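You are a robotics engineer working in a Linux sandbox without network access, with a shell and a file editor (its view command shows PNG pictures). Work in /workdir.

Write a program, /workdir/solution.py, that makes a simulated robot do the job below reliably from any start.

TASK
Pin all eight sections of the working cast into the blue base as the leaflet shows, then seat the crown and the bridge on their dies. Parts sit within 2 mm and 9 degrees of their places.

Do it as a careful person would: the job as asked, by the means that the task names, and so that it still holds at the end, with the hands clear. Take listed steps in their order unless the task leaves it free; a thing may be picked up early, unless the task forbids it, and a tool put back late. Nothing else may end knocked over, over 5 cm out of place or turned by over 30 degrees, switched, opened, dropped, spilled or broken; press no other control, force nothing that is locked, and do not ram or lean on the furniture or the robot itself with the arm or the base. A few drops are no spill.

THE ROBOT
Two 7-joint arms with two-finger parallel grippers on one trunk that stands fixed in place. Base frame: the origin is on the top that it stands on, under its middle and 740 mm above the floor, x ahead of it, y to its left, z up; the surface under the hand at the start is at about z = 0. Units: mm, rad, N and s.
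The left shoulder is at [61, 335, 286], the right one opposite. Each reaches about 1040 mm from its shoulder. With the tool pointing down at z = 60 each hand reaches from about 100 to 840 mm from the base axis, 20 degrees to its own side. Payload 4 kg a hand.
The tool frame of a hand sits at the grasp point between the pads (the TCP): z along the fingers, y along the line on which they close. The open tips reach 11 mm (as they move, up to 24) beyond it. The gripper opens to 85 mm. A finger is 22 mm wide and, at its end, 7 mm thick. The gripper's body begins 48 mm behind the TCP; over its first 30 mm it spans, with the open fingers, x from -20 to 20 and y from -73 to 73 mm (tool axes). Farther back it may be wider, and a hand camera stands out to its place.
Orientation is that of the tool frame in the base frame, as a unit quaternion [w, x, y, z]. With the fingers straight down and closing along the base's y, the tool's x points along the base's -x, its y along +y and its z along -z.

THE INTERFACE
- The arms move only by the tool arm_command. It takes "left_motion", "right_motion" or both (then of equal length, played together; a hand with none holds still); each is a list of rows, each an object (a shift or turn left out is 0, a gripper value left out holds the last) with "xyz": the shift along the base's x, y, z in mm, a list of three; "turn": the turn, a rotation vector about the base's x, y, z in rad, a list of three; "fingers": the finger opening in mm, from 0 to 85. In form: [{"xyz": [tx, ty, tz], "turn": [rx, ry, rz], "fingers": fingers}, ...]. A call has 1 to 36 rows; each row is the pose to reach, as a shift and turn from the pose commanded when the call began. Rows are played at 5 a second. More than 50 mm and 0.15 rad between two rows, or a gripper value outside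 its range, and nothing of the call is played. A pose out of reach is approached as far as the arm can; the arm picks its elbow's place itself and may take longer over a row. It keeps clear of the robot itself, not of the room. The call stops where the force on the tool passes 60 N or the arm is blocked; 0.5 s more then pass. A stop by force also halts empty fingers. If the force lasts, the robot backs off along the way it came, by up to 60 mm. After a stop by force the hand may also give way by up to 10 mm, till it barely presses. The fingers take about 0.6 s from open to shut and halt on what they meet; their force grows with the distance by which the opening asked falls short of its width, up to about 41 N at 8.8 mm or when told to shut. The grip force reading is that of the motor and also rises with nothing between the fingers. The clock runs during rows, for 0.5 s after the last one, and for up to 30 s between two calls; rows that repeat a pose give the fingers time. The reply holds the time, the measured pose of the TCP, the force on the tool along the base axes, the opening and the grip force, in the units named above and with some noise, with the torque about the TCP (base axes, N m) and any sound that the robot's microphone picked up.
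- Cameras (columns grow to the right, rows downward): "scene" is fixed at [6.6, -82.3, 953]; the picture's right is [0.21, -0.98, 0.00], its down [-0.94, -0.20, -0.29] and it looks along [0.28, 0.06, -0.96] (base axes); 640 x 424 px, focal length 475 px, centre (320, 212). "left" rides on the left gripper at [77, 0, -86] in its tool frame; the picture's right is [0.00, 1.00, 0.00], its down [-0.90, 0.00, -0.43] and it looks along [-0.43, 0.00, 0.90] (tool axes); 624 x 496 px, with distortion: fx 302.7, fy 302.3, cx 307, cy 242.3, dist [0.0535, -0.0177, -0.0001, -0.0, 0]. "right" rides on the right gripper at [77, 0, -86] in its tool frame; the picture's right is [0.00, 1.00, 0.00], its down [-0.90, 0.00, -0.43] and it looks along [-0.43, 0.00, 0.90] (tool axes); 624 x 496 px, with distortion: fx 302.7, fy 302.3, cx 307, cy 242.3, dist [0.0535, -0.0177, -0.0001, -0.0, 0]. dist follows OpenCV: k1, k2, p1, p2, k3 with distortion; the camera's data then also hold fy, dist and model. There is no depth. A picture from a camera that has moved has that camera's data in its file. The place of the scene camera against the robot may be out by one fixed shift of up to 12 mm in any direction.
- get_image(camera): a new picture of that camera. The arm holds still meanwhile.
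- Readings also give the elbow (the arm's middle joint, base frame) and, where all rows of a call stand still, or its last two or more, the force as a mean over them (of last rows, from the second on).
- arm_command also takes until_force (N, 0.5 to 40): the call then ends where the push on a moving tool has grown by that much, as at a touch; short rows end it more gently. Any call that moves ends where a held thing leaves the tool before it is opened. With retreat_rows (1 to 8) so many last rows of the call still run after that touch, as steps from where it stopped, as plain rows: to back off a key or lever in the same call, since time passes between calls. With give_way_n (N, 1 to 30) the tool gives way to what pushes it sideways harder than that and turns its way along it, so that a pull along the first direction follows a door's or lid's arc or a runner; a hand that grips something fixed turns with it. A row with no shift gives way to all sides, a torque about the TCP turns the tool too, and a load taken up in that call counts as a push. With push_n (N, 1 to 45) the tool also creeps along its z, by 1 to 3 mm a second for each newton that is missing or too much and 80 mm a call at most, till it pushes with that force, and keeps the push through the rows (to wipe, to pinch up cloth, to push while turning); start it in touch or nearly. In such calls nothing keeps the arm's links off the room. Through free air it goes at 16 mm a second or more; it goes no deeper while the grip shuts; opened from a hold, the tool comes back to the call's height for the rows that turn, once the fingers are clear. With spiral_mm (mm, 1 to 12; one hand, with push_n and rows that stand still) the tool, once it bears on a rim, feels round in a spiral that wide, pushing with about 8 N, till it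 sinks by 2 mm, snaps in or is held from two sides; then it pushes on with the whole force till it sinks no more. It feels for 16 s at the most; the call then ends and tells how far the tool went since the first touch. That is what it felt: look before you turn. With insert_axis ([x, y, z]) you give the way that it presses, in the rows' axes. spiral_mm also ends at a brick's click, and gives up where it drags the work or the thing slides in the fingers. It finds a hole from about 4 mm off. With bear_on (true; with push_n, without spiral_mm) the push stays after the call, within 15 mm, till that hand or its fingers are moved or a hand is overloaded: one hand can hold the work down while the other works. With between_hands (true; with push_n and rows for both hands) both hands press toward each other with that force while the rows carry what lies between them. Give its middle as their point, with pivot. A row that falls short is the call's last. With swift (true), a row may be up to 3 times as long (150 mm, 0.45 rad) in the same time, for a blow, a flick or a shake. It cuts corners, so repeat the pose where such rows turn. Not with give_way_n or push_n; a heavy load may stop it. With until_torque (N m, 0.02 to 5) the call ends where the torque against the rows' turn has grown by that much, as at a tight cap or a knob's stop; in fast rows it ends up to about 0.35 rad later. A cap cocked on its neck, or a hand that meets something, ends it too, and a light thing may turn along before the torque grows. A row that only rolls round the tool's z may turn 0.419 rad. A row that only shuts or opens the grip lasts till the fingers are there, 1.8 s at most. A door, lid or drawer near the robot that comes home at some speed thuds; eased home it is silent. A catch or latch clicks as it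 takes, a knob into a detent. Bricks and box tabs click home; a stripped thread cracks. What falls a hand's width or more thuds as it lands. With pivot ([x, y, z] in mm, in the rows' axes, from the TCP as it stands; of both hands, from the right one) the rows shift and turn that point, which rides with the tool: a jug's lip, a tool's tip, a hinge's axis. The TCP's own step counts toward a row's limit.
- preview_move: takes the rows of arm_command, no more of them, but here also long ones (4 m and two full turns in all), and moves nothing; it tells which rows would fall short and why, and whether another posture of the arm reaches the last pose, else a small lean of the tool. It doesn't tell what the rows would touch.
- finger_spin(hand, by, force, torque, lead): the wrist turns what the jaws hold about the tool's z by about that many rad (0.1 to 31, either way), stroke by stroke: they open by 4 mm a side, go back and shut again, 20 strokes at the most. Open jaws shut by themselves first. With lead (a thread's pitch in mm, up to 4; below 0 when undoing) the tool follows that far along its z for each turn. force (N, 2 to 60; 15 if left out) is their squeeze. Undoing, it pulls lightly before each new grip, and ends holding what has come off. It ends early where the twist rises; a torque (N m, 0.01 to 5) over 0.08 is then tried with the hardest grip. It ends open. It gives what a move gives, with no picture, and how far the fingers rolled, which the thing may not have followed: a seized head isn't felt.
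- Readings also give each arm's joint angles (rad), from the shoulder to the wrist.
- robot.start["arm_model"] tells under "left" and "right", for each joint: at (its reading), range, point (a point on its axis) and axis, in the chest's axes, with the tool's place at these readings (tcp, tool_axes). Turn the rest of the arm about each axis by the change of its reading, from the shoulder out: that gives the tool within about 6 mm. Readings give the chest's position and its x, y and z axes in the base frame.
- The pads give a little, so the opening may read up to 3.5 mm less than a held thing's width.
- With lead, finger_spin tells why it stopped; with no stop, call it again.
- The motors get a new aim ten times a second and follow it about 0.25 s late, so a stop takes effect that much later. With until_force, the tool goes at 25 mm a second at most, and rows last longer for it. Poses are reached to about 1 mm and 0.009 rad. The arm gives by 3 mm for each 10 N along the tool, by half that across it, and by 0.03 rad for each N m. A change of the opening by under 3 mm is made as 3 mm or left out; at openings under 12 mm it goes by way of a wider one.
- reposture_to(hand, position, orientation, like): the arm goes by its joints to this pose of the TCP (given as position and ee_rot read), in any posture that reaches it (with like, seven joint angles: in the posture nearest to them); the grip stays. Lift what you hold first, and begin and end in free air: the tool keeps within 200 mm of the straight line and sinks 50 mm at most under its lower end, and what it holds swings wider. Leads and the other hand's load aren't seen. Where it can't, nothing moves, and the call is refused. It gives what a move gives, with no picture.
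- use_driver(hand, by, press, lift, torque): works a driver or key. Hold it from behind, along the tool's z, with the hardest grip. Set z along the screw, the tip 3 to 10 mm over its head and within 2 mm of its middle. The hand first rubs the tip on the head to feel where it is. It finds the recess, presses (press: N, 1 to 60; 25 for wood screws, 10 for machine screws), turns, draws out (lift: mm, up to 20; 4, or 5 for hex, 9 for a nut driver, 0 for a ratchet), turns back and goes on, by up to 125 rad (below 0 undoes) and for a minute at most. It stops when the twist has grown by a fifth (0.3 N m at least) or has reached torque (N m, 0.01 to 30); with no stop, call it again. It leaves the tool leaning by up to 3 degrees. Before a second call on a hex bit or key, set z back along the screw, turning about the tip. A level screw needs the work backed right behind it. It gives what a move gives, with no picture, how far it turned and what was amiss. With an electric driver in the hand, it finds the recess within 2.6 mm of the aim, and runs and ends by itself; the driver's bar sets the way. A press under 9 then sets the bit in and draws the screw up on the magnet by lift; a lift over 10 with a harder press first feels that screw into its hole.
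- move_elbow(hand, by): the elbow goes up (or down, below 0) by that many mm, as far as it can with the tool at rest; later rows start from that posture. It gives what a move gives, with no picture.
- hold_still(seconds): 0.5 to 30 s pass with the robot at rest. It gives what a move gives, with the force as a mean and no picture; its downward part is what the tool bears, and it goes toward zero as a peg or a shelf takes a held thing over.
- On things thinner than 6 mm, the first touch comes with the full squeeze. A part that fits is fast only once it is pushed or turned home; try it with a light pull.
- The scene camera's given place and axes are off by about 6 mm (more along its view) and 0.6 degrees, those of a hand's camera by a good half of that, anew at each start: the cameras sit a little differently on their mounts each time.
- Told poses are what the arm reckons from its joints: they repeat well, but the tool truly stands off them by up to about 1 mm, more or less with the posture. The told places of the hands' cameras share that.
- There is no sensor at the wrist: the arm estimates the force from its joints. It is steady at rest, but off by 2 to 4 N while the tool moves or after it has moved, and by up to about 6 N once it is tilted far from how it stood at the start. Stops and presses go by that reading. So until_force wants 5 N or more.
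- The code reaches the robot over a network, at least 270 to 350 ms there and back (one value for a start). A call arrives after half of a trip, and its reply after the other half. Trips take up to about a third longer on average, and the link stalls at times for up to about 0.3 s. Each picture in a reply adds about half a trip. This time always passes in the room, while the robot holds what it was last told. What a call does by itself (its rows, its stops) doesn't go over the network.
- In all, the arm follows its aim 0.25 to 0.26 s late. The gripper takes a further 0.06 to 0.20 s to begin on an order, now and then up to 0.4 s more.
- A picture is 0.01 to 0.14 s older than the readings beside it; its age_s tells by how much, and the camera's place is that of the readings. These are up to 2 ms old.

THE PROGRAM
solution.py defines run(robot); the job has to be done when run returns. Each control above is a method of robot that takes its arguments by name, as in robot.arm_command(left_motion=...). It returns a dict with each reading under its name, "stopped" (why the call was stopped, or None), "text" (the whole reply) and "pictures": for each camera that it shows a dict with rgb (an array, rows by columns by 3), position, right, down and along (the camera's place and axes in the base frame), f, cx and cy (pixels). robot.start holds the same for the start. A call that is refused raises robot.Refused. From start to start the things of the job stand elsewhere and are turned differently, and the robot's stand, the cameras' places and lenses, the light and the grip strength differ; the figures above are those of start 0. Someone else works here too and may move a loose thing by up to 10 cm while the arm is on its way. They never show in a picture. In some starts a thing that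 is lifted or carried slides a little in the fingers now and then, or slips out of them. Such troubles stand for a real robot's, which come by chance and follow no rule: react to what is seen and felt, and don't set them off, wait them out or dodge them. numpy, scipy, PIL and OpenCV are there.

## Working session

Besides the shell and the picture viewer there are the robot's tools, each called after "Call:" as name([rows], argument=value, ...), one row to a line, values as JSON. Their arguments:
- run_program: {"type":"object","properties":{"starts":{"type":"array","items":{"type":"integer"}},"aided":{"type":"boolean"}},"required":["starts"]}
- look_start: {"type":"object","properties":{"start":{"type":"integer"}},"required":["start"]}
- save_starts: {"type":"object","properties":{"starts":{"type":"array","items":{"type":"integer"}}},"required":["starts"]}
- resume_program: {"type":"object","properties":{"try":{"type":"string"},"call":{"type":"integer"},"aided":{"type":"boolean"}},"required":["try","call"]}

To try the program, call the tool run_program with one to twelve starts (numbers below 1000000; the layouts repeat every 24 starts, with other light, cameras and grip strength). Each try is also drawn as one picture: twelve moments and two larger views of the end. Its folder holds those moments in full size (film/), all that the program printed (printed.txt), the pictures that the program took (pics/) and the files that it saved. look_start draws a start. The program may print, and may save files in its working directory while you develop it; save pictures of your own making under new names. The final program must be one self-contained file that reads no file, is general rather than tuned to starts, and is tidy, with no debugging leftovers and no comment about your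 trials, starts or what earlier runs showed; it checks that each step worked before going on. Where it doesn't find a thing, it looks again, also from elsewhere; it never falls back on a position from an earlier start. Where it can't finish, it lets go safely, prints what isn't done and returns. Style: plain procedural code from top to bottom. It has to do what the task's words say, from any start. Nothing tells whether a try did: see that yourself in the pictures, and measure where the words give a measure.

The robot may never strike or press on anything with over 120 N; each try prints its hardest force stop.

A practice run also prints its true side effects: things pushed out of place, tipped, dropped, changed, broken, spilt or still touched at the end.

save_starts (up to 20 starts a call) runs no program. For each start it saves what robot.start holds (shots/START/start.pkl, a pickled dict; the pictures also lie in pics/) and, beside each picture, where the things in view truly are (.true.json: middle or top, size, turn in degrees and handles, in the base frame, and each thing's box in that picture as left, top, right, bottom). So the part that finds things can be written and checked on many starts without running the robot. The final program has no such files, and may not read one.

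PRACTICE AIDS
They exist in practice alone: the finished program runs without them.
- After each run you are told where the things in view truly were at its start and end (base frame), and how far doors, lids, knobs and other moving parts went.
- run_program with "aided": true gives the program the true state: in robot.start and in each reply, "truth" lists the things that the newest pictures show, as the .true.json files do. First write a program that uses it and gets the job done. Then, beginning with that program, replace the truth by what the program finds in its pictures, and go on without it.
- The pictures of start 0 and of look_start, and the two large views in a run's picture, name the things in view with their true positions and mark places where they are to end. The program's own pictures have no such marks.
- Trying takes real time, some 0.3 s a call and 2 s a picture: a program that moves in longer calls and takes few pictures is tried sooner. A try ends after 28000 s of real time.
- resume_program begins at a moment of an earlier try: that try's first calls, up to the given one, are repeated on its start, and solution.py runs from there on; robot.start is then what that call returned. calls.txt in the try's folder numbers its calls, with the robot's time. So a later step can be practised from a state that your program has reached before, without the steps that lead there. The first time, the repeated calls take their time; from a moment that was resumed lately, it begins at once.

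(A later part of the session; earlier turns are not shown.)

```bash
cd /workdir && cat src/a_geometry.py src/b_things.py
```

```text
"""Pins the eight sections of a working cast into its base, then seats bridge and crown.

Lengths are in mm and angles in rad. A pose is a 4 x 4 matrix; without a word
on its frame it is given in the robot's base frame.
"""
import re
from types import SimpleNamespace

import cv2
import numpy as np
from scipy.interpolate import CubicSpline
from scipy.optimize import least_squares
from scipy.spatial import ConvexHull, KDTree
from scipy.spatial.transform import Rotation

state = SimpleNamespace()


# ---------------------------------------------------------------- poses

def shift(x=0.0, y=0.0, z=0.0):
    pose = np.eye(4)
    pose[:3, 3] = x, y, z
    return pose


def turn(x=0.0, y=0.0, z=0.0):
    """The pose that turns by the rotation vector (x, y, z)."""
    pose = np.eye(4)
    pose[:3, :3] = cv2.Rodrigues(np.array([x, y, z], float))[0]
    return pose


def nudge(six):
    return shift(*six[:3]) @ turn(*six[3:])


def level(x, y, z, yaw):
    return shift(x, y, z) @ turn(z=yaw)


def inverse(pose):
    return np.linalg.inv(pose)


def moved(pose, points):
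    return np.asarray(points, float) @ pose[:3, :3].T + pose[:3, 3]


def rotation_vector(pose):
    return Rotation.from_matrix(pose[:3, :3]).as_rotvec()


def yaw_of(pose):
    return np.arctan2(pose[1, 0], pose[0, 0])


def wrapped(angle):
    return (angle + np.pi) % (2 * np.pi) - np.pi


def distance(one, other):
    return np.linalg.norm(one[:3, 3] - other[:3, 3])


def angle(one, other):
    return 2 * np.arcsin(min(np.linalg.norm((one - other)[:3, :3]) / np.sqrt(8), 1))


def at_height(pose, z):
    return shift(z=z - pose[2, 3]) @ pose


def between(start, goal, share):
    pose = turn(*share * rotation_vector(goal @ inverse(start))) @ start
    pose[:3, 3] = start[:3, 3] + share * (goal - start)[:3, 3]
    return pose


# ---------------------------------------------------------------- shapes
# A body is a convex solid, given by its corners.

def lattice(half_x, half_y, step=2.0):
    return np.mgrid[-half_x:half_x + 0.1:step, -half_y:half_y + 0.1:step].reshape(2, -1).T


def box(middle, size):
    corners = np.array([(x, y, z) for x in (-1, 1) for y in (-1, 1) for z in (-1, 1)])
    return middle + corners * np.array(size) / 2


def loft(*rings, power=2.0, count=16):
    """The body through level rings (half x, half y, z, y of the middle); a power over 2 squares them."""
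    around = np.arange(count) * 2 * np.pi / count
    unit = np.c_[np.cos(around), np.sin(around)]
    unit /= np.linalg.norm(unit, power, axis=1, keepdims=True)
    return np.vstack([np.c_[unit * (a, b) + (0, y), np.full(count, z)] for a, b, z, y in rings])


def skin(bodies, step):
    """Points all over the faces of bodies, about a step apart."""
    points = []
    for body in bodies:
        for corners in body[ConvexHull(body).simplices]:
            count = 1 + int(np.linalg.norm(corners - np.roll(corners, 1, 0), axis=1).max() / step)
            near, far = np.triu_indices(count + 1)
            points.append(np.c_[near, far - near, count - far] @ corners / count)
    points = np.vstack(points)
    return points[np.unique(np.round(points / step), axis=0, return_index=True)[1]]


# ---------------------------------------------------------------- the things
# The base's frame lies on its top, midway between the red and the green dot, with the
# front teeth toward -y. A holder's frame lies on the table under its middle. A part's
# frame lies level with the underside of the blocks, midway between its pins, with x along
# the arch and the cheek side toward -y. Teeth count from the front, those at -x below zero.

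BASE_TOP = 62.0
HOLDER_TOP = 18.0
HOLDERS = 'left holder', 'right holder'
LEAFLET_LEAN = 0.49
BASE_RIM = np.array([(39.85, 37.65), (45.95, 9.05), (31.1, -31.65), (10.15, -46.55),
                     (-10.15, -46.55), (-31.1, -31.65), (-45.95, 9.05), (-39.85, 37.65)], np.float32)
DOTS = np.array([(-19.08, 0, 0), (18.98, 0, 0), (14.32, -13.84, 0)])

# For each tooth: x and y of its middle, the length of arch that it takes up, half its length
# and thickness, its height, the shares of length and thickness left at its top, and its lean.
TEETH = np.array([(5.05, -35.71, 9.52, 4.59, 2.00, 25.9, 0.96, 0.43, -1.2),
                  (13.00, -32.07, 8.32, 3.61, 2.44, 24.2, 0.96, 0.36, -1.1),
                  (19.27, -26.42, 8.99, 4.15, 3.69, 25.2, 0.34, 0.10, -1.1),
                  (24.14, -19.33, 8.23, 3.73, 4.78, 22.8, 0.61, 0.77, 0.2),
                  (27.47, -11.73, 8.26, 3.68, 4.73, 22.7, 0.74, 0.77, 0.2),
                  (29.95, -2.01, 11.73, 5.48, 5.85, 22.0, 0.84, 0.80, 0.1),
                  (31.04, 9.69, 11.76, 5.50, 5.95, 22.0, 0.81, 0.75, 0.3),
                  (31.68, 21.43, 11.74, 5.41, 6.04, 22.0, 0.83, 0.71, 0.3)])
# Half widths and heights of a block's cross-section, and half the width of a saw cut.
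BLOCKS = {'teeth': ((7.3, 0), (7.3, 9.35), (6.13, 14.1), (4.1, 16.4)),
          'bare': ((7.3, 0), (7.3, 9.35), (6.13, 13.0), (4.1, 14.9)),
          'die': ((7.3, 0), (7.3, 9.1), (5.8, 10.3), (4.35, 12.0))}
SAW_CUT = 0.37
CAP_RIM = 15.15
SWIVELS = np.radians(sorted(range(-10, 11), key=abs))
PIN = np.array([(side * x, y, z) for side in (1, -1) for x, y, z in (
    (1.5, -2.2, 0), (1.0, 2.2, 0), (1.0, -1.4, -9.5), (0.65, 1.4, -9.5), (0.5, -0.8, -11), (0.35, 0.8, -11))])


def arch_curve():
    """The line through the teeth's middles, and how far along it each tooth of one half stands."""
    middles = np.vstack([TEETH[::-1, :2] * (-1, 1), TEETH[:, :2]])
    run = np.r_[0, np.cumsum(np.linalg.norm(np.diff(middles, axis=0), axis=1))]
    run -= run[-1] / 2
    return CubicSpline(run, middles, bc_type='natural'), run[len(TEETH):]


ARCH, TOOTH_RUN = arch_curve()


def on_arch(run):
    return level(*ARCH(run), 0, np.arctan2(*ARCH(run, 1)[::-1]))


def at_tooth(tooth):
    return on_arch(np.sign(tooth) * TOOTH_RUN[abs(tooth) - 1])


def tooth_bodies(tooth, ground_down):
    """A whole tooth, or the stump of a die, in the base's frame."""
    a, b, top, top_a, top_b, lean = TEETH[abs(tooth) - 1, 3:]
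    if ground_down:
        rings = [[(0.63 * a, 0.68 * b, 12.0, 0), (0.82 * a, 0.84 * b, 15.85, 0)],
                 [(0.82 * a - 0.8, 0.84 * b - 0.9, 15.85, 0), (0.53 * a, 0.56 * b, 20.3, 0),
                  (0.44 * a, 0.49 * b, 20.8, 0)]]
    else:
        rings = [[(0.81 * a, 0.88 * b, CAP_RIM, 0), (a, b, 7.65 + 0.49 * top, 0),
                  (a * (0.72 + 0.28 * top_a), b * (0.72 + 0.28 * top_b), 2.85 + 0.81 * top, 0.6 * lean),
                  (a * top_a, b * top_b, top, lean)]]
    return [moved(at_tooth(tooth), loft(*stack, power=3.7)) for stack in rings]


def pinch(points, aside=0.0, depth=np.inf, half=11.0):
    """Where pads that close along y meet a part's skin: the middle, the width, and the lesser area of contact."""
    across = points[(np.abs(points[:, 0] - aside) < half) & (points[:, 2] < depth), 1]
    if len(across) < 20:
        return 0, 0, 0
    low, high = across.min(), across.max()
    return (low + high) / 2, high - low, 0.64 * min((across < low + 0.6).sum(), (across > high - 0.6).sum())


def make_part(name, kind, teeth, pins, holder, slot):
    """One part: its shape, its slot in a holder and its seat in the base.

    pins names the teeth that have a pin under them or, for a cap, a die. reach tells how far
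    above its seat a part first meets the base or its dies; middle is the frame in which pads lie flat on it.
    """
    ends = np.r_[0, np.cumsum(TEETH[:, 2])]
    cuts = [np.sign(tooth) * ends[abs(tooth) - back] for tooth in teeth for back in (0, 1)]
    runs = np.linspace(min(cuts) + SAW_CUT, max(cuts) - SAW_CUT, 2 * (1 + int(np.ptp(cuts) / 9)) + 1)
    bodies = []
    if kind != 'cap':
        profile = [(0, side * y, z) for side in (1, -1) for y, z in BLOCKS[kind]]
        bodies += [np.vstack([moved(on_arch(run), profile) for run in runs[n:n + 3]])
                   for n in range(0, len(runs) - 1, 2)]
    if kind != 'bare':
        bodies += [body for tooth in teeth for body in tooth_bodies(tooth, kind == 'die')]
    seat = between(at_tooth(pins[0]), at_tooth(pins[-1]), 0.5)
    bodies = [moved(inverse(seat), body) for body in bodies]
    points = skin(bodies, 0.8)
    waist = inverse(seat) @ on_arch(runs.mean()) @ shift(z=18.4 if kind == 'cap' else 4.7)
    frames = [waist @ turn(z=yaw) for yaw in SWIVELS]
    rods = [] if kind == 'cap' else [moved(inverse(seat) @ at_tooth(pin), PIN) for pin in pins]
    return SimpleNamespace(
        name=name, kind=kind, teeth=teeth, holder=holder, seat=shift(z=1.0 * (kind == 'cap')) @ seat,
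        reach=4.6 if kind == 'cap' else 11.0,
        slot=shift(slot[0], slot[1] - 0.15, HOLDER_TOP - 5 * (kind == 'cap')),
        middle=min(frames, key=lambda frame: round(pinch(moved(inverse(frame), points))[1], 1)),
        bodies=bodies, pins=rods, skin=points, whole=skin(bodies + rods, 0.8), centre=shift(*points.mean(0)), on_teeth=pins)


# In the order of the leaflet's steps: large sections, small sections, restorations.
PARTS = [
    make_part('two-molar section', 'teeth', (7, 8), (7, 8), 'right holder', (30, 24)),
    make_part('single molar section', 'teeth', (-7,), (-7,), 'left holder', (52, -24)),
    make_part('three-tooth section', 'teeth', (-5, -4, -3), (-5, -3), 'right holder', (52, -24)),
    make_part('incisor section', 'teeth', (-2, -1, 1, 2, 3), (-2, 3), 'left holder', (0, -24)),
    make_part('blue die', 'die', (4,), (4,), 'left holder', (-30, 24)),
    make_part('toothless section', 'bare', (5,), (5,), 'right holder', (0, -24)),
    make_part('green die', 'die', (6,), (6,), 'left holder', (-52, -24)),
    make_part('red die', 'die', (-6,), (-6,), 'right holder', (-30, 24)),
    make_part('bridge', 'cap', (4, 5, 6), (4, 6), 'right holder', (-52, -24)),
    make_part('crown', 'cap', (-6,), (-6,), 'left holder', (30, 24)),
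]
# The darkest points of the pin holes, as they show from above.
HOLES = {tooth: moved(at_tooth(tooth), (0, -0.15, -0.66)) for part in PARTS for tooth in part.on_teeth}


def holder_body():
    arc = np.radians(np.arange(0, 91, 22.5))
    rings = []
    for inset, z in (2.6, 0), (0, 2.6), (0, HOLDER_TOP - 0.65), (0.65, HOLDER_TOP - 0.02):
        corner = (64.85, 35.9) + (6 - inset) * np.c_[np.cos(arc), np.sin(arc)]
        for signs in (1, 1), (-1, 1), (1, -1), (-1, -1):
            rings.append(np.c_[corner * signs, np.full(len(arc), z)])
    return np.vstack(rings)


HOLDER = holder_body()
SLAB = np.vstack([np.c_[BASE_RIM * size, np.full(8, z)] for size, z in ((0.985, -0.02), (1, -0.7), (1, -16.2))])
STAND = [loft((radius, radius, top, -3.4), (radius, radius, bottom, -3.4), count=32)
         for radius, top, bottom in ((56.3, -16.2, -22), (28, -22, -50), (56, -50, -BASE_TOP))]
PEG = loft((3, 3, 5, 0), (1.8, 1.8, 19, 0))
SKIN = {cap.holder: skin([HOLDER] + [moved(cap.slot @ shift(z=1) @ inverse(cap.seat) @ at_tooth(tooth), PEG) for tooth in cap.on_teeth], 1.8)
        for cap in PARTS[-2:]}
SKIN['base'] = skin([SLAB] + STAND, 1.8)
LEAFLET_FOOT = (lattice(210, 30) + (0, 30)) @ [(1, 0, 0), (0, np.sin(LEAFLET_LEAN), np.cos(LEAFLET_LEAN))]


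# state.place holds the poses of the base, the holders and the leaflet. state.where tells for each
# part whether it is on the base or on its holder; it is None for a part that is held or lies loose.

def parts_on(name):
    return [part for part in PARTS if state.where[part.name] == name]


def fitting(part, name):
    return part.seat if name == 'base' else part.slot


def home(part, name):
    """The pose of a part that sits in the base or in its holder."""
    return state.place[name] @ fitting(part, name)


def centre_of(part, pose):
    return (pose @ part.centre)[:3, 3]


def bodies_of(name):
    """The base or a holder with the parts on it, in its own frame."""
    parts = [moved(fitting(part, name), body) for part in parts_on(name) for body in part.bodies]
    return [SLAB if name == 'base' else HOLDER] + parts


def all_bodies(but=None):
    """All that stands on the work place, but for the base or one holder."""
    bodies = [moved(state.place[name], body) for name in SKIN if name != but for body in bodies_of(name)]
    return bodies + [moved(state.place['base'], body) for body in STAND]


def supports():
    """The bodies on which a loose part can lie, lowest first."""
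    return ([moved(state.place[name], HOLDER) for name in HOLDERS]
            + [moved(state.place['base'], body) for body in (STAND[0], SLAB)])


def ground(points):
    """The height of the table, or of what stands on it, under each point."""
    heights = np.zeros(len(points))
    for body in supports():
        sides = ConvexHull(body[:, :2]).equations
        heights[(points[:, :2] @ sides[:, :2].T + sides[:, 2]).max(1) < 0] = body[:, 2].max()
    return heights
```

```bash
cd /workdir && cat src/c_vision.py
```

```text
# ---------------------------------------------------------------- pictures

def look(hand):
    """Takes a picture with the hand's camera."""
    return make_view(hand, state.robot.get_image(camera=hand)['pictures'][hand])


def camera_pose(picture):
    pose = shift(*picture['position'])
    pose[:3, :3] = Rotation.from_matrix(np.transpose([picture[k] for k in ('right', 'down', 'along')])).as_matrix()
    return pose


def make_view(hand, picture):
    """A picture with its camera's pose, which is tied to the tool's so that both share one frame."""
    pose = camera_pose(picture) @ inverse(state.mount[hand])
    pose[:3, 3] = tool(hand)[:3, 3]
    view = SimpleNamespace(
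        hand=hand, rgb=picture['rgb'].astype(np.float32), tool=pose, mount=pose @ state.mount[hand],
        camera=pose @ state.mount[hand] @ nudge(state.camera_fix.get(hand, np.zeros(6))), dist=picture['dist'],
        focal=np.array([picture['f'], picture['fy']]), centre=np.array([picture['cx'], picture['cy']]))
    view.shade = shades(view.rgb)
    view.free = np.ones(view.rgb.shape[:2], np.float32)
    for body in finger_shapes(finger_gap(hand)):
        hull = cv2.convexHull(project(view, moved(view.tool, body)).astype(np.int32))
        cv2.fillConvexPoly(view.free, hull, 0)
    view.free = cv2.erode(view.free, np.ones((7, 7) if hand in state.camera_fix else (21, 21)))
    return view


def finger_shapes(gap):
    """Convex bodies, in the tool's frame, that cover the gripper as its camera sees it."""
    bodies = [box((0, 0, -62), (42, 150, 26))]
    for side in 1, -1:
        tip = box((0, side * (gap / 2 + 3.7), tip_reach(gap) - 19), (22, 7.4, 38))
        link = box((0, side * (gap / 2 + 10), tip_reach(gap) - 24), (15, 10, 34))
        knuckle = box((0, side * (gap / 4 + 32), -45), (38, 52, 40))
        bodies += [tip, np.vstack([link, knuckle])]
    return bodies


def tip_reach(gap):
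    """How far the fingertips stand beyond the tool's centre point."""
    return np.sqrt(57.2 ** 2 - (gap / 2 - 5.5) ** 2) - 33.2


def project(view, points, camera=None):
    """The pixels at which points show."""
    seen = moved(inverse(view.camera if camera is None else camera), points)
    flat = seen[..., :2] / np.maximum(seen[..., 2:], 1)
    square = np.minimum((flat ** 2).sum(-1, keepdims=True), 3)
    return flat * (1 + view.dist[0] * square + view.dist[1] * square ** 2) * view.focal + view.centre


def sample(image, pixels):
    pixels = np.asarray(pixels, np.float32)
    flat = pixels.reshape(len(pixels), -1, 2)
    values = cv2.remap(image, flat[..., 0], flat[..., 1], cv2.INTER_LINEAR)
    return values.reshape(pixels.shape[:-1] + image.shape[2:])


def shades(rgb):
    """Maps from 0 to 1 of the shades that matter, judged against the light grey table."""
    logs = np.log(cv2.GaussianBlur(rgb, (0, 0), 0.7) + 12)
    light = logs.mean(2)
    bright = light > np.percentile(light, 70)
    warm = logs[..., 0] - logs[..., 2]
    warm -= np.median(warm[bright])
    light -= np.median(light[bright])
    spot = cv2.morphologyEx(light, cv2.MORPH_BLACKHAT, np.ones((9, 9)))
    tint = cv2.morphologyEx(cv2.GaussianBlur(np.maximum(warm, 0), (0, 0), 1), cv2.MORPH_TOPHAT, np.ones((41, 41)))
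    return {'blue': np.clip((-warm - 0.08) / 0.2, 0, 1) * (light > -0.9),
            'yellow': np.clip((warm - 0.2) / 0.4, 0, 1) * (logs[..., 0] - logs[..., 1] < 0.75),
            'ivory': np.clip(tint / 0.1, 0, 1) * (warm < 0.35),
            'dark': np.clip((-light - 0.35) / 0.4, 0, 1),
            'spot': np.clip(spot / 0.4, 0, 1)}


# ---------------------------------------------------------------- finding things roughly
# A pattern is a list of layers. A layer names a shade and a height, and holds points
# of the thing's own frame with weights: above zero where the shade should show.

def layer(shade, z, points, inside, weight=1.0):
    return shade, z, points, weight * (inside / max(inside.sum(), 1) - ~inside / (~inside).sum())


def under(points, name, margin, but=None):
    """Which points of the base's or a holder's plan lie within a margin of the parts on it."""
    covered = np.zeros(len(points), bool)
    for part in parts_on(name):
        if part.name != but:
            covered |= KDTree(moved(fitting(part, name), part.skin)[:, :2]).query(points)[0] < margin
    return covered


def open_marks():
    """The base's dots and those of its holes that are still open."""
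    filled = [hole for part in parts_on('base') for hole in part.on_teeth]
    return np.vstack([DOTS] + [place for hole, place in HOLES.items() if hole not in filled])


def base_pattern():
    points = lattice(56, 56)
    points = points[np.hypot(*points.T) < 57]
    depth = np.array([cv2.pointPolygonTest(BASE_RIM, tuple(p), True) for p in points])
    covered, yellow = under(points, 'base', 5), under(points, 'base', 1)
    top = points[(depth > 3) & ~covered]
    spots = (np.abs(top[:, None] - open_marks()[:, :2]) <= 2).all(2).any(1)
    pattern = [layer('blue', BASE_TOP - 5, points[~covered], depth[~covered] > 0),
               layer('spot', BASE_TOP, top, spots, 0.7 * (1 - covered[depth > 0].mean()) ** 2)]
    return pattern + [layer('yellow', BASE_TOP + 10, points, yellow, 3 * yellow.mean())] * bool(yellow.any())


def holder_pattern(name):
    points = lattice(85, 55)
    top = (np.abs(points) < (71, 42)).all(1)
    covered, yellow = under(points, name, 1), under(points, name, 1, but='bridge')
    pattern = [layer('dark', HOLDER_TOP - 8, points[~covered], top[~covered])]
    return pattern + [layer('yellow', HOLDER_TOP + 10, points[top], yellow[top])] * bool(yellow.any())


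def leaflet_pattern():
    """Rows across the leaflet's sloping face, with the spans of its coloured pictures."""
    rows = [('blue', 240, [(-172, -90)]), ('blue', 205, [(-162, -100)]), ('blue', 115, [(-20, 24)]),
            ('blue', 98, [(-20, 18), (92, 170)]), ('blue', 68, [(110, 152)]),
            ('yellow', 72, [(-22, 24), (98, 110), (153, 166)]), ('yellow', 40, [(115, 146)]),
            ('dark', 25, [(-28, 28)])]
    x = np.arange(-200.0, 201, 3)
    return [layer(shade, up * np.cos(LEAFLET_LEAN), np.c_[x, np.full(len(x), up * np.sin(LEAFLET_LEAN))],
                  np.any([(x >= a) & (x <= b) for a, b in spans], 0)) for shade, up, spans in rows]


def match(views, pattern, middle, radius, cell, yaws, avoid=()):
    """Slides and turns a pattern over the table. Gives the best score (1 at most) and pose."""
    pad = int(max(np.hypot(*points.T).max() for _, _, points, _ in pattern) / cell) + 2
    steps = np.arange(-int(radius / cell) - pad, int(radius / cell) + pad + 1) * cell
    grid = np.stack(np.meshgrid(middle[0] + steps, middle[1] + steps, [0], indexing='ij'), -1)[:, :, 0]
    maps = []
    for shade, z, _, _ in pattern:
        total = count = 0
        for view in views:
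            pixels = project(view, grid + (0, 0, z))
            free = sample(view.free, pixels)
            total, count = total + free * (sample(view.shade[shade], pixels) - 0.5), count + free
        maps.append(cv2.GaussianBlur(total / np.maximum(count, 1), (0, 0), 0.8))
    places = grid[pad:-pad, pad:-pad, :2]
    barred = sum(9.0 * (np.linalg.norm(places - pose[:2, 3], axis=2) < 70) for pose in avoid)
    best = -np.inf, None
    for yaw in yaws:
        score = -barred
        for image, (_, _, points, weights) in zip(maps, pattern):
            kernel = np.zeros((2 * pad + 1, 2 * pad + 1), np.float32)
            cells = pad + np.round(points @ turn(z=yaw)[:2, :2].T / cell).astype(int)
            np.add.at(kernel, tuple(cells.T), weights)
            score = score + cv2.matchTemplate(image, kernel, cv2.TM_CCORR)
        at = np.unravel_index(score.argmax(), score.shape)
        if score[at] > best[0]:
            best = score[at], level(*places[at], 0, yaw)
    return 2 * best[0] / sum(np.abs(weights).sum() for *_, weights in pattern), best[1]


def fan(pose, degrees, step=1.5):
    return yaw_of(pose) + np.radians(np.arange(-degrees, degrees + 0.01, step))


def search(views, pattern, doubt=9, avoid=()):
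    """Looks for a pattern all over the table; its first guess of the turn may be doubt degrees out."""
    _, rough = match(views, pattern, (250, 0), 620, 5, np.radians(np.arange(0, 360, 6)), avoid)
    return match(views, pattern, rough[:2, 3], 15, 1.5, fan(rough, doubt))


# ---------------------------------------------------------------- measuring things

def hidden(points, eye, body):
    """Which points lie in a body or behind it."""
    planes = ConvexHull(body).equations
    near, far = planes[:, :3] @ eye + planes[:, 3] - 1e-3, points @ planes[:, :3].T + planes[:, 3] - 1e-3
    crossing = near / (near - far + 1e-12)
    enter = np.where(near > 0, np.where(far < 0, crossing, 2), 0).max(1)
    return enter <= np.where((near < 0) & (far > 0), crossing, 1).min(1)


def outline(view, pose, bodies, hiding=(), step=1.5):
    """Points on the visible outlines of a thing's bodies, and their normals in the picture."""
    placed = [moved(pose, body) for body in bodies]
    points, normals, owners = [], [], []
    for number, body in enumerate(placed):
        pixels = project(view, body)
        order = cv2.convexHull(pixels.astype(np.float32), returnPoints=False)[:, 0]
        sides = np.roll(pixels[order], -1, 0) - pixels[order]
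        lengths = np.linalg.norm(sides, axis=1) + 1e-9
        ends = np.cumsum(lengths)
        run = np.arange(step / 2, ends[-1], max(step, ends[-1] / 250))
        side = np.searchsorted(ends, run)
        rest = ((ends[side] - run) / lengths[side])[:, None]
        points.append(body[order[side]] * rest + body[np.roll(order, -1)[side]] * (1 - rest))
        normals.append((sides[:, ::-1] * (1, -1) / lengths[:, None])[side])
        owners += [number] * len(run)
    points, normals, owners = np.vstack(points), np.vstack(normals), np.array(owners)
    pixels = project(view, points)
    shown = sample(view.free, pixels) > 0.99
    for number, body in enumerate(placed + list(hiding)):
        corners = project(view, body)
        near = shown & (owners != number) & ((pixels > corners.min(0) - 1) & (pixels < corners.max(0) + 1)).all(1)
        if near.any():
            shown[near] = ~hidden(points[near], view.camera[:3, 3], body)
    return moved(inverse(pose), points[shown]), normals[shown]


def edges(view, pixels, normals, reach):
    """Where along each normal the colour changes most steeply, and how clear that edge is, from 0 to 1."""
    steps = np.arange(-reach - 1.5, reach + 1.51, 0.25)
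    profile = sample(view.rgb, pixels[:, None] + normals[:, None] * steps[:, None])
    change, steps = np.linalg.norm(profile[:, :-6] - profile[:, 6:], axis=2), steps[3:-3]
    peak = (change * np.exp(-0.35 * (steps / reach) ** 2)).argmax(1)
    height = change[np.arange(len(peak)), peak]
    weight = np.maximum(change - 0.6 * height[:, None], 0) * (np.abs(steps - steps[peak, None]) <= 1.5)
    clear = np.clip(height / (7 + 0.08 * profile.mean((1, 2))) - 1, 0, 1)
    return (weight * steps).sum(1) / (weight.sum(1) + 1e-9), clear


def fit_outline(views, pose, doubt, bodies, hiding=(), reaches=(4, 2, 1.5)):
    """Moves a thing till its outlines lie on the edges in the pictures.

    doubt tells how far its pose may be out along and about its own axes. Gives the
    new pose and the share of the outlines that then lies on an edge.
    """
    change, doubt = np.zeros(6), np.array(doubt, float)
    for reach in reaches:
        now, traced = pose @ nudge(change * doubt), []
        for view in views:
            points, normals = outline(view, now, bodies, hiding)
            if len(points) >= 8:
                pixels = project(view, moved(now, points))
                offsets, clear = edges(view, pixels, normals, reach)
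                traced.append((view, points, normals, pixels + normals * offsets[:, None], clear))
        if not traced:
            return pose, 0.0
        weights = np.concatenate([clear for *_, clear in traced])

        def misses(change):
            trial = pose @ nudge(change * doubt)
            return np.concatenate([((project(view, moved(trial, points)) - found) * normals).sum(1)
                                   for view, points, normals, found, _ in traced])

        def residuals(change):
            miss = misses(change)
            return np.r_[weights * miss / np.hypot(1, miss / (0.3 * reach)), change]

        change = least_squares(residuals, change, max_nfev=12).x
    return pose @ nudge(change * doubt), np.mean((np.abs(misses(change)) < 0.7) * weights)


def base_marks(view, base):
    """The dots and open holes that show whole: their places on the base and their pixels."""
    patch = np.stack(np.meshgrid(*[np.arange(-6, 6.1, 0.25)] * 2, [0]), -1)[:, :, 0]
    cool = view.rgb[..., 1:].mean(2)
    places, pixels = [], []
    for mark in open_marks():
        grid = project(view, moved(base, patch + mark))
        values = sample(cool, grid)
        ink = np.clip((0.7 - values / max(np.percentile(values, 70), 1)) / 0.35, 0, 1)
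        labels = cv2.connectedComponents((ink > 0).astype(np.uint8))[1]
        blob = (labels == labels[24, 24]) & (ink > 0)
        ring = (cv2.dilate(blob.astype(np.uint8), np.ones((7, 7))) > 0) & ~blob
        colours = sample(view.rgb, grid)[ring]
        if (8 < blob.sum() / 16 < 30 and sample(view.free, grid)[ring].min() > 0.99
                and np.mean(colours[:, 2] < 0.85 * colours[:, 0]) < 0.03):
            places.append(mark)
            pixels.append(np.average(grid[blob], 0, ink[blob]))
    return np.reshape(places, (-1, 3)), np.reshape(pixels, (-1, 2))


def refit_base(view, hiding):
    """Sharpens the base's pose by the parts on it, its dots and its holes.

    The base is clamped fast, but the arm's own error changes a little with its posture.
    """
    last = base = state.place['base']
    if parts_on('base'):
        base = fit_outline([view], base, (0.5, 0.5, 1e-3, 1e-5, 1e-5, 0.004), bodies_of('base')[1:],
                           [moved(base, SLAB)] + hiding, (2.5, 1.5))[0]
    places, pixels = base_marks(view, base)
    doubt = np.array([0.15, 0.15, 0, 0, 0, 0.002])

    def residuals(change):
        return np.r_[(project(view, moved(base @ nudge(change * doubt), places)) - pixels).ravel() / 0.3, change]

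    state.place['base'] = base @ nudge(least_squares(residuals, np.zeros(6), loss='soft_l1').x * doubt)
    trace('base', (inverse(last) @ state.place['base'])[:2, 3], round(np.degrees(yaw_of(state.place['base']) - yaw_of(last)), 2), len(places))


def locate(view, name, hiding=()):
    """Measures where the base or a holder stands; a holder may have been moved. Tells whether it showed."""
    if name == 'base':
        refit_base(view, list(hiding))
        return True
    last, pattern = at_height(state.place[name], 0), holder_pattern(name)
    others = [state.place[other] for other in HOLDERS if other != name]
    _, rough = match([view], pattern, last[:2, 3], 130, 4, fan(last, 45, 5), others)
    _, rough = match([view], pattern, rough[:2, 3], 9, 1, fan(rough, 6))
    doubt = (2, 2, 1.5 * (1.001 - view.tool[2, 2] ** 2), 1e-5, 1e-5, 0.02)  # a slanting view mixes up height and place
    fits = [fit_outline([view], pose, doubt, bodies_of(name), all_bodies(but=name) + list(hiding), (5, 2.5, 1.5))
            for pose in (last, rough)]
    pose, share = fits[1] if fits[1][1] > fits[0][1] + 0.05 else fits[0]
    trace('locate', name, (inverse(last) @ pose)[:3, 3], round(np.degrees(yaw_of(pose) - yaw_of(last)), 2), round(fits[0][1], 2), round(fits[1][1], 2))
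    if share > 0.45:
        state.place[name] = pose
    return share > 0.45


def contrast(view, poses, bodies, hiding=()):
    """For poses that are turned alike: how well a thing's outlines there part different colours."""
    points, normals = outline(view, poses[len(poses) // 2], bodies, hiding)
    if len(points) < 8:
        return np.zeros(len(poses))
    pixels = project(view, np.array([moved(pose, points) for pose in poses]))
    step = np.log((sample(view.rgb, pixels - 1.3 * normals) + 12) / (sample(view.rgb, pixels + 1.3 * normals) + 12))
    light = step.mean(2)
    strength = np.linalg.norm(step - light[..., None], axis=2) / 0.25 + np.abs(light) / 1.5
    return (strength / (strength + 1)).mean(1)


def fit_held(view, part, held):
    """The pose of a part between the fingers, in the tool's frame, from where it was thought to be.

    One picture hardly shows how deep the part sits, so that is left as it was. The less square
    the grip, the more the part may have turned.
    """
    pads = shift(z=tip_reach(finger_gap(view.hand)) - 5)
    bodies = [moved(inverse(pads) @ held, body) for body in part.bodies + part.pins]
    slides = np.arange(-8, 8.1, 0.4)
    best = -np.inf, None
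    for lean in np.radians(np.arange(-24, 25, 3)):
        poses = [view.tool @ pads @ shift(x=slide) @ turn(y=lean) for slide in slides]
        scores = contrast(view, poses, bodies) - 0.05 * np.tanh(np.hypot(slides / 2.5, lean / 0.12)) - 0.4 * lean ** 2
        if scores.max() > best[0]:
            best = scores.max(), poses[scores.argmax()]
    askew = 0.06 * (1 - abs(held[1, 1] * held[2, 2]))
    doubt = (1, 0.2 + 5 * askew, 0.05, 0.002 + askew, 0.02, 0.01 + askew)
    pose, share = fit_outline([view], best[1], doubt, bodies, reaches=(2.5, 1.5))
    seen = inverse(view.tool) @ pose @ inverse(pads) @ held
    trace('held', (seen - held)[:3, 3], np.degrees(rotation_vector(seen @ inverse(held))), round(best[0], 2), round(share, 2))
    return seen


def sitting(views, part, name):
    """How much better a part's outlines fit if it is home than if it stands proud or is missing."""
    hiding = all_bodies()
    shares = [fit_outline(views, shift(z=z) @ home(part, name), (0.2, 0.2, 0.3, 0.005, 0.005, 0.02),
                          part.bodies, hiding, (2, 1.5))[1] for z in (0, 3, 5, 7, 9)]
    trace('sitting', part.name, len(views), np.array(shares))
    return shares[0] - max(0.33, *shares[1:])


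def fit_camera(views):
    """Finds how the camera sits on its mount, and the base's pose, from views of the base.

    Gives both and the typical miss in pixels, or None if too few marks showed.
    """
    base, marked = state.place['base'], []
    for view in views:
        _, seen = match([view], base_pattern(), base[:2, 3], 18, 1, fan(base, 3, 1))
        places, pixels = base_marks(view, seen @ shift(z=BASE_TOP))
        if len(places) >= 3:
            marked.append((view, places, pixels))
    if len(marked) < 3:
        return None
    doubt = np.r_[[5] * 3, [0.01] * 3, 10, 10, 0.2, 1e-4, 1e-4, 0.05, ([0.2] * 3 + [0.001] * 3) * len(marked)]

    def misses(change):
        fix, offset, *jitters = (change * doubt).reshape(-1, 6)
        return np.vstack([project(view, moved(base @ nudge(offset), places), view.mount @ nudge(fix + jitter))
                          - pixels for (view, places, pixels), jitter in zip(marked, jitters)]).ravel()

    change = least_squares(lambda c: np.r_[misses(c) / 0.15, c], np.zeros(len(doubt)), loss='soft_l1').x
    fix, offset = (change * doubt)[:12].reshape(2, 6)
    return fix, base @ nudge(offset), np.median(np.abs(misses(change)))
```

```bash
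cd /workdir && cat src/c_z_loose.py src/d_motion.py
```

```text
# ---------------------------------------------------------------- finding a part that lies loose

def colour_at(view, part, points):
    """Which points show a loose part's colour, and which of them can't be judged from this view."""
    taken = (view.free < 1).astype(np.uint8)
    for name in SKIN:
        for body in bodies_of(name)[1:]:
            cv2.fillConvexPoly(taken, cv2.convexHull(project(view, moved(state.place[name], body)).astype(np.int32)), 1)
    pixels = project(view, points)
    unknown = sample(1 - cv2.dilate(taken, np.ones((7, 7))), pixels) < 1
    for body in supports():
        unknown |= hidden(points, view.camera[:3, 3], body)
    return (sample(view.shade['ivory' if part.name == 'bridge' else 'yellow'], pixels) > 0.5) & ~unknown, unknown


def stray_spots(views, part, middle):
    """Places round a middle where a part's colour shows though no part should be, likeliest first."""
    flat = middle[:2] + lattice(260, 260, 3)
    points = np.c_[flat, ground(flat) + 5]
    seen, unknown = np.reshape([colour_at(view, part, points) for view in views], (-1, 2, len(flat))).sum(0)
    x, y, _ = moved(inverse(state.place['leaflet']), points).T
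    share = seen / (len(views) - unknown + 0.5) * ((y < 0) | (np.abs(x) > 260))
    share = share.reshape(int(np.sqrt(len(flat))), -1)
    score = (cv2.GaussianBlur(share, (0, 0), 1.5) - 0.7 * cv2.GaussianBlur(share, (0, 0), 10)).ravel()
    spots = []
    while len(spots) < 3 and score.max() > 0.08:
        spots.append(points[score.argmax()])
        trace('spot', spots[-1], round(score.max(), 2))
        score[np.linalg.norm(points - spots[-1], axis=1) < 30] = 0
    return spots


def extents(view, part, spot):
    """Planes that wall in a loose part as one view shows it: normals, offsets from a spot, and which surely touch."""
    flat = lattice(40, 40, 0.5)
    seen, unknown = (mask.reshape(161, 161).astype(np.uint8) for mask in colour_at(view, part, spot + np.c_[flat, 0 * flat[:, 0]]))
    labels = cv2.connectedComponents(cv2.morphologyEx(seen, cv2.MORPH_CLOSE, np.ones((5, 5))))[1].ravel()
    votes = np.bincount(labels, np.exp(-(flat ** 2).sum(1) / 150) * (labels > 0))
    blob = labels == votes.argmax()
    if votes.max() < 20:
        return np.zeros((0, 3)), np.zeros(0), np.zeros(0, bool)
    around = np.arange(24) * np.pi / 12
    ways, ray = np.c_[np.cos(around), np.sin(around)], spot - view.camera[:3, 3]
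    reach = flat[blob] @ ways.T
    cut = cv2.dilate(unknown, np.ones((7, 7))).ravel()[blob] > 0
    return np.c_[ways, -ways @ ray[:2] / ray[2]], reach.max(0) - 0.3, ~cut[reach.argmax(0)]


def hull_of(part, bodies):
    """The outermost corners of a part's bodies and pins, taken from its centre."""
    corners = moved(inverse(part.centre), np.vstack(bodies + part.pins))
    return corners[ConvexHull(corners).vertices]


def rests(part):
    """The ways in which a part can lie on the table, as poses of its centre, lowest first."""
    faces = ConvexHull(hull_of(part, part.bodies)).equations
    poses = []
    for face in faces[np.argsort(-faces[:, 3])]:
        down, height = face[:3], -face[3]
        steady = (faces @ np.r_[height * down, 1]).max() < 0.2
        if steady and all(pose[2, :3] @ down > -0.99 for pose in poses):
            poses.append(shift(z=height))
            poses[-1][:3, :3] = Rotation.align_vectors([(0, 0, -1)], [down])[0].as_matrix()
    return poses


def rough_poses(walls, part, spot, resting):
    """Poses of a part's centre, each turned differently, in which it fills the walls; resting flat or not."""
    normals, offsets, sure = walls
    if resting:
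        poses = np.array([turn(z=yaw) @ pose for pose in rests(part) for yaw in np.radians(range(0, 360, 5))])
    else:
        poses = np.array([turn(*vector) for vector in Rotation.random(20000, random_state=0).as_rotvec()])
    corners = hull_of(part, part.bodies[:-1] if part.kind == 'die' else part.bodies)
    gaps = offsets - np.array([(normals @ pose[:3, :3] @ corners.T).max(1) for pose in poses])
    # Besides the place, the width of the blurred fringe round the part is unknown.
    slopes = np.c_[normals, np.ones(len(normals))]
    fits = gaps[:, sure] @ np.linalg.pinv(np.vstack([slopes[sure], np.diag([0.3, 0.3, 0.3, 3])]))[:, :-4].T
    misses = gaps - fits @ slopes.T
    costs = np.log1p(np.where(sure, misses, np.maximum(misses, 0)) ** 2).mean(1)
    places = spot + fits[:, :3]
    if resting:
        levels = poses[:, 2, 3:] + [0, *[body[:, 2].max() for body in supports()]]
        z = levels[np.arange(len(poses)), np.abs(levels - places[:, 2:]).argmin(1)]
        costs += 0.01 * (z - places[:, 2]) ** 2 + 0.2 * np.log(poses[:, 2, 3])
        places[:, 2] = z
    poses[:, :3, 3] = places
    found = []
    while len(found) < 12:
        found.append(poses[costs.argmin()])
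        costs[(poses[:, :3, :3] * found[-1][:3, :3]).sum((1, 2)) > 1 + 2 * np.cos(0.45)] = np.inf
    return found


def hollow(views, part, pose):
    """How much darker it is inside the openings of an upturned cap than on their rims."""
    rings = [np.vstack([moved(inverse(part.seat) @ at_tooth(tooth), loft((*size * TEETH[abs(tooth) - 1, 3:5], CAP_RIM + 1, 0), power=3.7))
                        for tooth in part.on_teeth]) for size in (0.78, 0.55)]
    rim, inside = ([np.log(sample(view.rgb, project(view, moved(pose, ring))) + 12) for view in views] for ring in rings)
    return np.mean(rim) - np.mean(inside)


def sunk(part, pose):
    """How deep a part in this pose would reach into the table or what stands on it."""
    corners = moved(pose, np.vstack(part.bodies))
    planes = [ConvexHull(body).equations for body in supports()] + [np.array([(0, 0, 1, 0)])]
    return max(-(corners @ faces[:, :3].T + faces[:, 3]).max(1).min() for faces in planes)


def fit_loose(views, part, pose, doubt, reaches=(4, 2.5, 1.5)):
    """Like fit_outline for a loose part, with the doubt given along and about the room's axes."""
    frame = shift(*centre_of(part, pose))
    own = inverse(frame) @ pose
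    frame, share = fit_outline(views, frame, doubt, [moved(own, body) for body in part.bodies + part.pins],
                               all_bodies(), reaches)
    return frame @ own, share


def loose_pose(views, part, spot):
    """The likeliest pose of a loose part near a spot, or None. A pose that has proved wrong counts less."""
    walls = [np.concatenate(lists) for lists in zip(*[extents(view, part, spot) for view in views])]
    best = 0.3, None
    for resting in (True, False) if walls and walls[2].sum() >= 12 else ():
        doubt = (2, 2, 0.3, 0.04, 0.04, 0.1) if resting else (2, 2, 2, 0.15, 0.15, 0.15)
        for rough in rough_poses(walls, part, spot, resting):
            pose, score = fit_loose(views, part, rough @ inverse(part.centre), doubt)
            score -= 0.12 * (not resting) + 0.1 * max(sunk(part, pose) - 1, 0)
            if state.misfit is not None and angle(pose, state.misfit) < 0.5:
                score -= 0.1
            if part.kind == 'cap' and pose[2, 2] < -0.8:
                score += np.clip(hollow(views, part, pose) - 0.15, -0.15, 0.15)
            best = max(best, (score, pose), key=lambda item: item[0])
    trace('LOOSE', round(best[0], 2), best[1] is not None and (centre_of(part, best[1]).round(1), round(np.degrees(np.arccos(best[1][2, 2]))), round(np.degrees(yaw_of(best[1])))))
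    return best[1]

# ---------------------------------------------------------------- the arms

HANDS = 'left', 'right'
SIDE = {'left': 1, 'right': -1}
DOWN = np.diag([-1.0, 1, -1, 1])
CARRY = 136  # at this height a hand and its load clear the cast
HIGH = 380  # above everything on the table

# Balls (x, y, z, radius) in the tool's frame: those that cover the hand behind its fingertips,
# and the fuller ones that the robot keeps clear of itself.
HAND_BALLS = np.array([(0, 24, -25, 17), (0, -24, -25, 17), (0, 38, -62, 26), (0, -38, -62, 26),
                       (0, 0, -100, 42), (-45, 0, -105, 26), (82, 0, -98, 24), (62, 0, -160, 36),
                       (0, 0, -160, 46), (0, 0, -230, 50), (0, 0, -310, 60)], float)
GUARD_BALLS = np.array([(0, 32, -36, 47), (0, -32, -36, 47), (0, 0, -91, 44), (-46, 0, -109, 21), (87, 0, -95, 16),
                        (52, 0, -156, 47), (0, 0, -154, 47), (0, 0, -231, 36), (0, 0, -328, 41)], float)


def robot_rods(hand):
    """Rods (one end, other end, radius) for the camera mast, the arms' columns and the other, parked arm."""
    other = -330 * SIDE[hand]
    rods = [((-3, 0, 39), (-181, 0, 948), 23), ((60, other, 286), (105, 1.2 * other, 700), 63)]
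    for y in 330, -330:
        rods += [((60, y, 0), (60, y, 150), 41), ((60, y, 190), (60, y, 286), 64)]
    return rods


def tool(hand):
    """The measured pose of a hand."""
    pose = shift(*state.reply[hand + '_position'])
    pose[:3, :3] = Rotation.from_quat(np.roll(state.reply[hand + '_ee_rot'], -1)).as_matrix()
    return pose


def finger_gap(hand):
    return state.reply[hand + '_finger_gap']


def solve_arm(hand, goal):
    """Joint angles that reach a pose with the elbow straight up, or None."""
    upper, fore, side = 421.0, 314.5, SIDE[hand]
    x, y, z = moved(goal, (0, 0, -309.5)) - (60, 330 * side, 286)
    bend = (x * x + y * y + z * z - upper ** 2 - fore ** 2) / (2 * upper * fore)
    if abs(bend) > 0.99:
        return None
    elbow, bearing = np.arccos(bend), np.arctan2(y, x)
    shoulder = np.arctan2(np.hypot(x, y), z) - np.arctan2(fore * np.sin(elbow), upper + fore * bend)
    wrist = (turn(z=bearing) @ turn(y=shoulder + elbow)).T @ goal
    way = 1 if abs(np.arctan2(wrist[1, 2], wrist[0, 2])) < 2 else -1
    return np.array([-side * bearing, shoulder, 0, elbow, side * np.arctan2(way * wrist[1, 2], way * wrist[0, 2]),
                     way * np.arccos(wrist[2, 2].clip(-1, 1)), side * np.arctan2(-way * wrist[2, 1], way * wrist[2, 0])])


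def map_obstacles(without=None):
    """Gathers points on all that stands on the work place, for the tests of clearance."""
    points = [moved(state.place[name], SKIN[name]) for name in SKIN] + [moved(state.place['leaflet'], LEAFLET_FOOT)]
    points += [moved(home(part, name), part.skin) for name in SKIN for part in parts_on(name) if part is not without]
    state.obstacles = KDTree(np.vstack(points))


def clearance(hand, pose):
    """How far the hand, behind its fingertips, stays from the things and from the robot itself."""
    balls = moved(pose, HAND_BALLS[:, :3])
    on_leaflet = moved(inverse(state.place['leaflet']), balls)
    off_leaflet = np.max([on_leaflet @ (0, -np.cos(LEAFLET_LEAN), np.sin(LEAFLET_LEAN)),
                          np.abs(on_leaflet[:, 0]) - 210, balls[:, 2] - 255], 0) - 15
    off_things = state.obstacles.query(balls, distance_upper_bound=80)[0]
    room = np.min([balls[:, 2] - 2, off_leaflet, off_things - 2] - HAND_BALLS[:, 3])
    balls = moved(pose, GUARD_BALLS[:, :3])
    for one, other, radius in robot_rods(hand):
        rod = np.subtract(other, one)
        nearest = one + np.clip((balls - one) @ rod / (rod @ rod), 0, 1)[:, None] * rod
        room = min(room, np.min(np.linalg.norm(balls - nearest, axis=1) - radius - GUARD_BALLS[:, 3]))
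    return room


def strain(hand, path):
    """How near a path comes to obstacles and joint limits: 0 is easy, infinity impossible."""
    worst, before = 0.0, None
    limits = state.limits[hand]
    for pose in path:
        barred = any(distance(pose, other) < 15 and angle(pose, other) < 0.2 for other in state.refused[hand])
        room = 0 if barred else clearance(hand, pose)
        joints = solve_arm(hand, pose) if room > 0 else None
        if joints is None or (before is not None and np.abs(joints - before).max() > 2):
            return np.inf
        spare = np.minimum(joints - limits[:, 0], limits[:, 1] - joints)
        if spare.min() < 0.015:
            return np.inf
        tight = [1 - room / 12, 1 - spare[6] / 0.7, 1 - spare.min() / 0.06, 1 - joints[3] / 0.6]
        worst, before = max(worst, np.maximum(tight, 0).sum()), joints
    return worst


def heading(pose):
    """The turn of the line on which the fingers close."""
    return np.arctan2(pose[1, 1], pose[0, 1])


def crossing(first, last, swing, bow):
    """Poses on the way from one to another that swing round the upright by so much and bow aside by so much."""
    way = (last - first)[:2, 3]
    aside = bow * np.array([-way[1], way[0]]) / (np.linalg.norm(way) + 1)
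    last = last.copy()
    last[:3, :3] = turn(z=-swing)[:3, :3] @ last[:3, :3]
    path = []
    for share in np.linspace(0, 1, 3 + 3 * bool(bow) + int(abs(swing) / 0.8 + distance(first, last) / 90)):
        path.append(shift(*aside * np.sin(np.pi * share)) @ between(first, last, share))
        path[-1][:3, :3] = turn(z=share * swing)[:3, :3] @ path[-1][:3, :3]
    return path


def route(hand, start, goal):
    """The easiest way up, across and down from one pose to another: its strain and its poses."""
    best = np.inf, None
    short = wrapped(heading(goal) - heading(start))
    for z, bow in (CARRY, 0), (200, 0), (CARRY, 45), (CARRY, -45), (260, 0), (200, 60), (200, -60):
        detour = (z - CARRY) / 200 + abs(bow) / 120
        z = max(z, min(start[2, 3], goal[2, 3]))
        for swing in short, short - 2 * np.pi * np.sign(short):
            if best[0] > detour + 0.3:
                path = crossing(at_height(start, z), at_height(goal, z), swing, bow) + [goal]
                best = min(best, (detour + strain(hand, [start] + path), path), key=lambda item: item[0])
    return best


def as_row(start, pose, gap=None):
    row = {'xyz': (pose - start)[:3, 3].tolist(), 'turn': rotation_vector(pose @ inverse(start)).tolist()}
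    return row if gap is None else dict(row, fingers=float(gap))


def send(hand, poses, gap=None, **options):
    """Plays poses as one call. Gives why the call stopped early, or None."""
    rows = [as_row(state.aim[hand], pose, gap) for pose in poses]
    state.reply = state.robot.arm_command(**{hand + '_motion': rows}, **options)
    state.aim[hand] = poses[-1]
    trace_move(hand, poses[-1])
    return state.reply['stopped']


def steps_to(start, goal, step):
    count = max(distance(start, goal) / step, angle(start, goal) / 0.14)
    return [between(start, goal, share) for share in np.linspace(0, 1, 2 + int(count))[1:]]


def move(hand, path, step=40):
    """Moves through free air along a list of poses. Tells whether the hand got there."""
    poses = [state.aim[hand]]
    for pose in path:
        if not np.allclose(pose, poses[-1], atol=0.005):
            poses += steps_to(poses[-1], pose, step)
    poses = poses[1:] + [path[-1]]
    stopped = None
    while poses and not stopped:
        stopped, poses = send(hand, poses[:21]), poses[21:]
    miss = distance(tool(hand), path[-1])
    # Small misses are the joints' play and average out; large ones mean that the aim has changed.
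    state.aim[hand] = tool(hand) if stopped or miss > 1.5 else between(path[-1], tool(hand), 0.3)
    return not stopped and miss < 6 and angle(tool(hand), path[-1]) < 0.04


def lower(hand, goal, force=7, step=2.0):
    """Goes straight on to a pose but stops at a touch. Gives the length of the way that is left."""
    start = state.aim[hand]
    length = distance(start, goal)
    stopped = send(hand, steps_to(start, goal, max(step, length / 34)), until_force=force)
    way = (goal - start)[:3, 3] / length
    left = (goal - tool(hand))[:3, 3] @ way
    if stopped:
        state.aim[hand] = shift(*-left * way) @ goal
    return left


def fingers(hand, gap):
    if abs(gap - state.asked[hand]) > 0.1:
        state.asked[hand] = gap
        send(hand, [state.aim[hand]], gap)


def holding(hand):
    """Whether a part is between the fingers. A grip that has gone slack is first tightened."""
    while state.loaded and finger_gap(hand) < state.asked[hand] + 1.3:
        state.loaded = state.asked[hand] > 3
        fingers(hand, max(min(state.asked[hand], finger_gap(hand)) - 3.4, 0))
    return state.loaded


def in_reach(hand, path, gap=None, final=False):
    """Asks the robot whether it can follow a path from where the hand is.

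    Poses that it refuses for its own body's sake, or when no better posture is left to try, are remembered.
    """
    rows = [as_row(state.aim[hand], pose, gap) for pose in path]
    text = state.robot.preview_move(**{hand + '_motion': rows})['text']
    trace('preview', text[:200] if 'fall short' in text else 'ok')
    if final or 'body' in text:
        for numbers in re.findall(r'fall short: row ([\d, ]+)', text):
            state.refused[hand] += [path[int(number) - 1] for number in re.findall(r'\d+', numbers)]
    return 'fall short' not in text


def aloft(hand, pose):
    """An upright pose above everything, as nearly over a given one as the arm reaches."""
    shoulder = np.array([60, 330 * SIDE[hand]])
    out = pose[:2, 3] - shoulder
    place = shoulder + out * np.clip(np.linalg.norm(out), 220, 520) / np.linalg.norm(out)
    return level(*place, max(HIGH, pose[2, 3]), heading(pose) - np.pi / 2) @ DOWN


def swing_to(hand, goal):
    """Lifts the hand above everything, takes it across by its joints and lets it down to a pose."""
    if tool(hand)[2, 3] < HIGH - 30:
        here = state.aim[hand]
        move(hand, [at_height(here, max(CARRY, here[2, 3])), aloft(hand, here)])
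    over = aloft(hand, goal)
    joints = solve_arm(hand, over)
    if joints is None or tool(hand)[2, 3] < HIGH - 45:
        return False
    try:
        state.reply = state.robot.reposture_to(
            hand=hand, position=over[:3, 3].tolist(), like=joints.tolist(),
            orientation=np.roll(Rotation.from_matrix(over[:3, :3]).as_quat(), 1).tolist())
    except state.robot.Refused as why:
        trace('refused', hand, over[:3, 3], why)
        return False
    arrived = not state.reply['stopped'] and distance(tool(hand), over) < 6
    state.aim[hand] = over if arrived else tool(hand)
    trace_move(hand, over)
    if not arrived or np.allclose(goal, over):
        return arrived
    path = route(hand, over, goal)[1] if goal[2, 3] < HIGH else [goal]
    return bool(path) and in_reach(hand, path, final=True) and move(hand, path)


def park(hand):
    if SIDE[hand] * tool(hand)[1, 3] < 600:
        swing_to(hand, shift(280, 660 * SIDE[hand], HIGH) @ DOWN)


def travel(hand, goal, onward=(), gap=None):
    """Takes a hand to a pose from which it can follow an onward path, with the other hand out of the way."""
    park('left' if hand == 'right' else 'right')
    if state.aim[hand][2, 3] < HIGH - 30 or distance(state.aim[hand], aloft(hand, goal)) < 100:
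        path = route(hand, state.aim[hand], goal)[1]
        if path and in_reach(hand, path + list(onward), gap) and move(hand, path):
            return True
    return swing_to(hand, goal) and (not onward or in_reach(hand, onward, gap, final=True))
```

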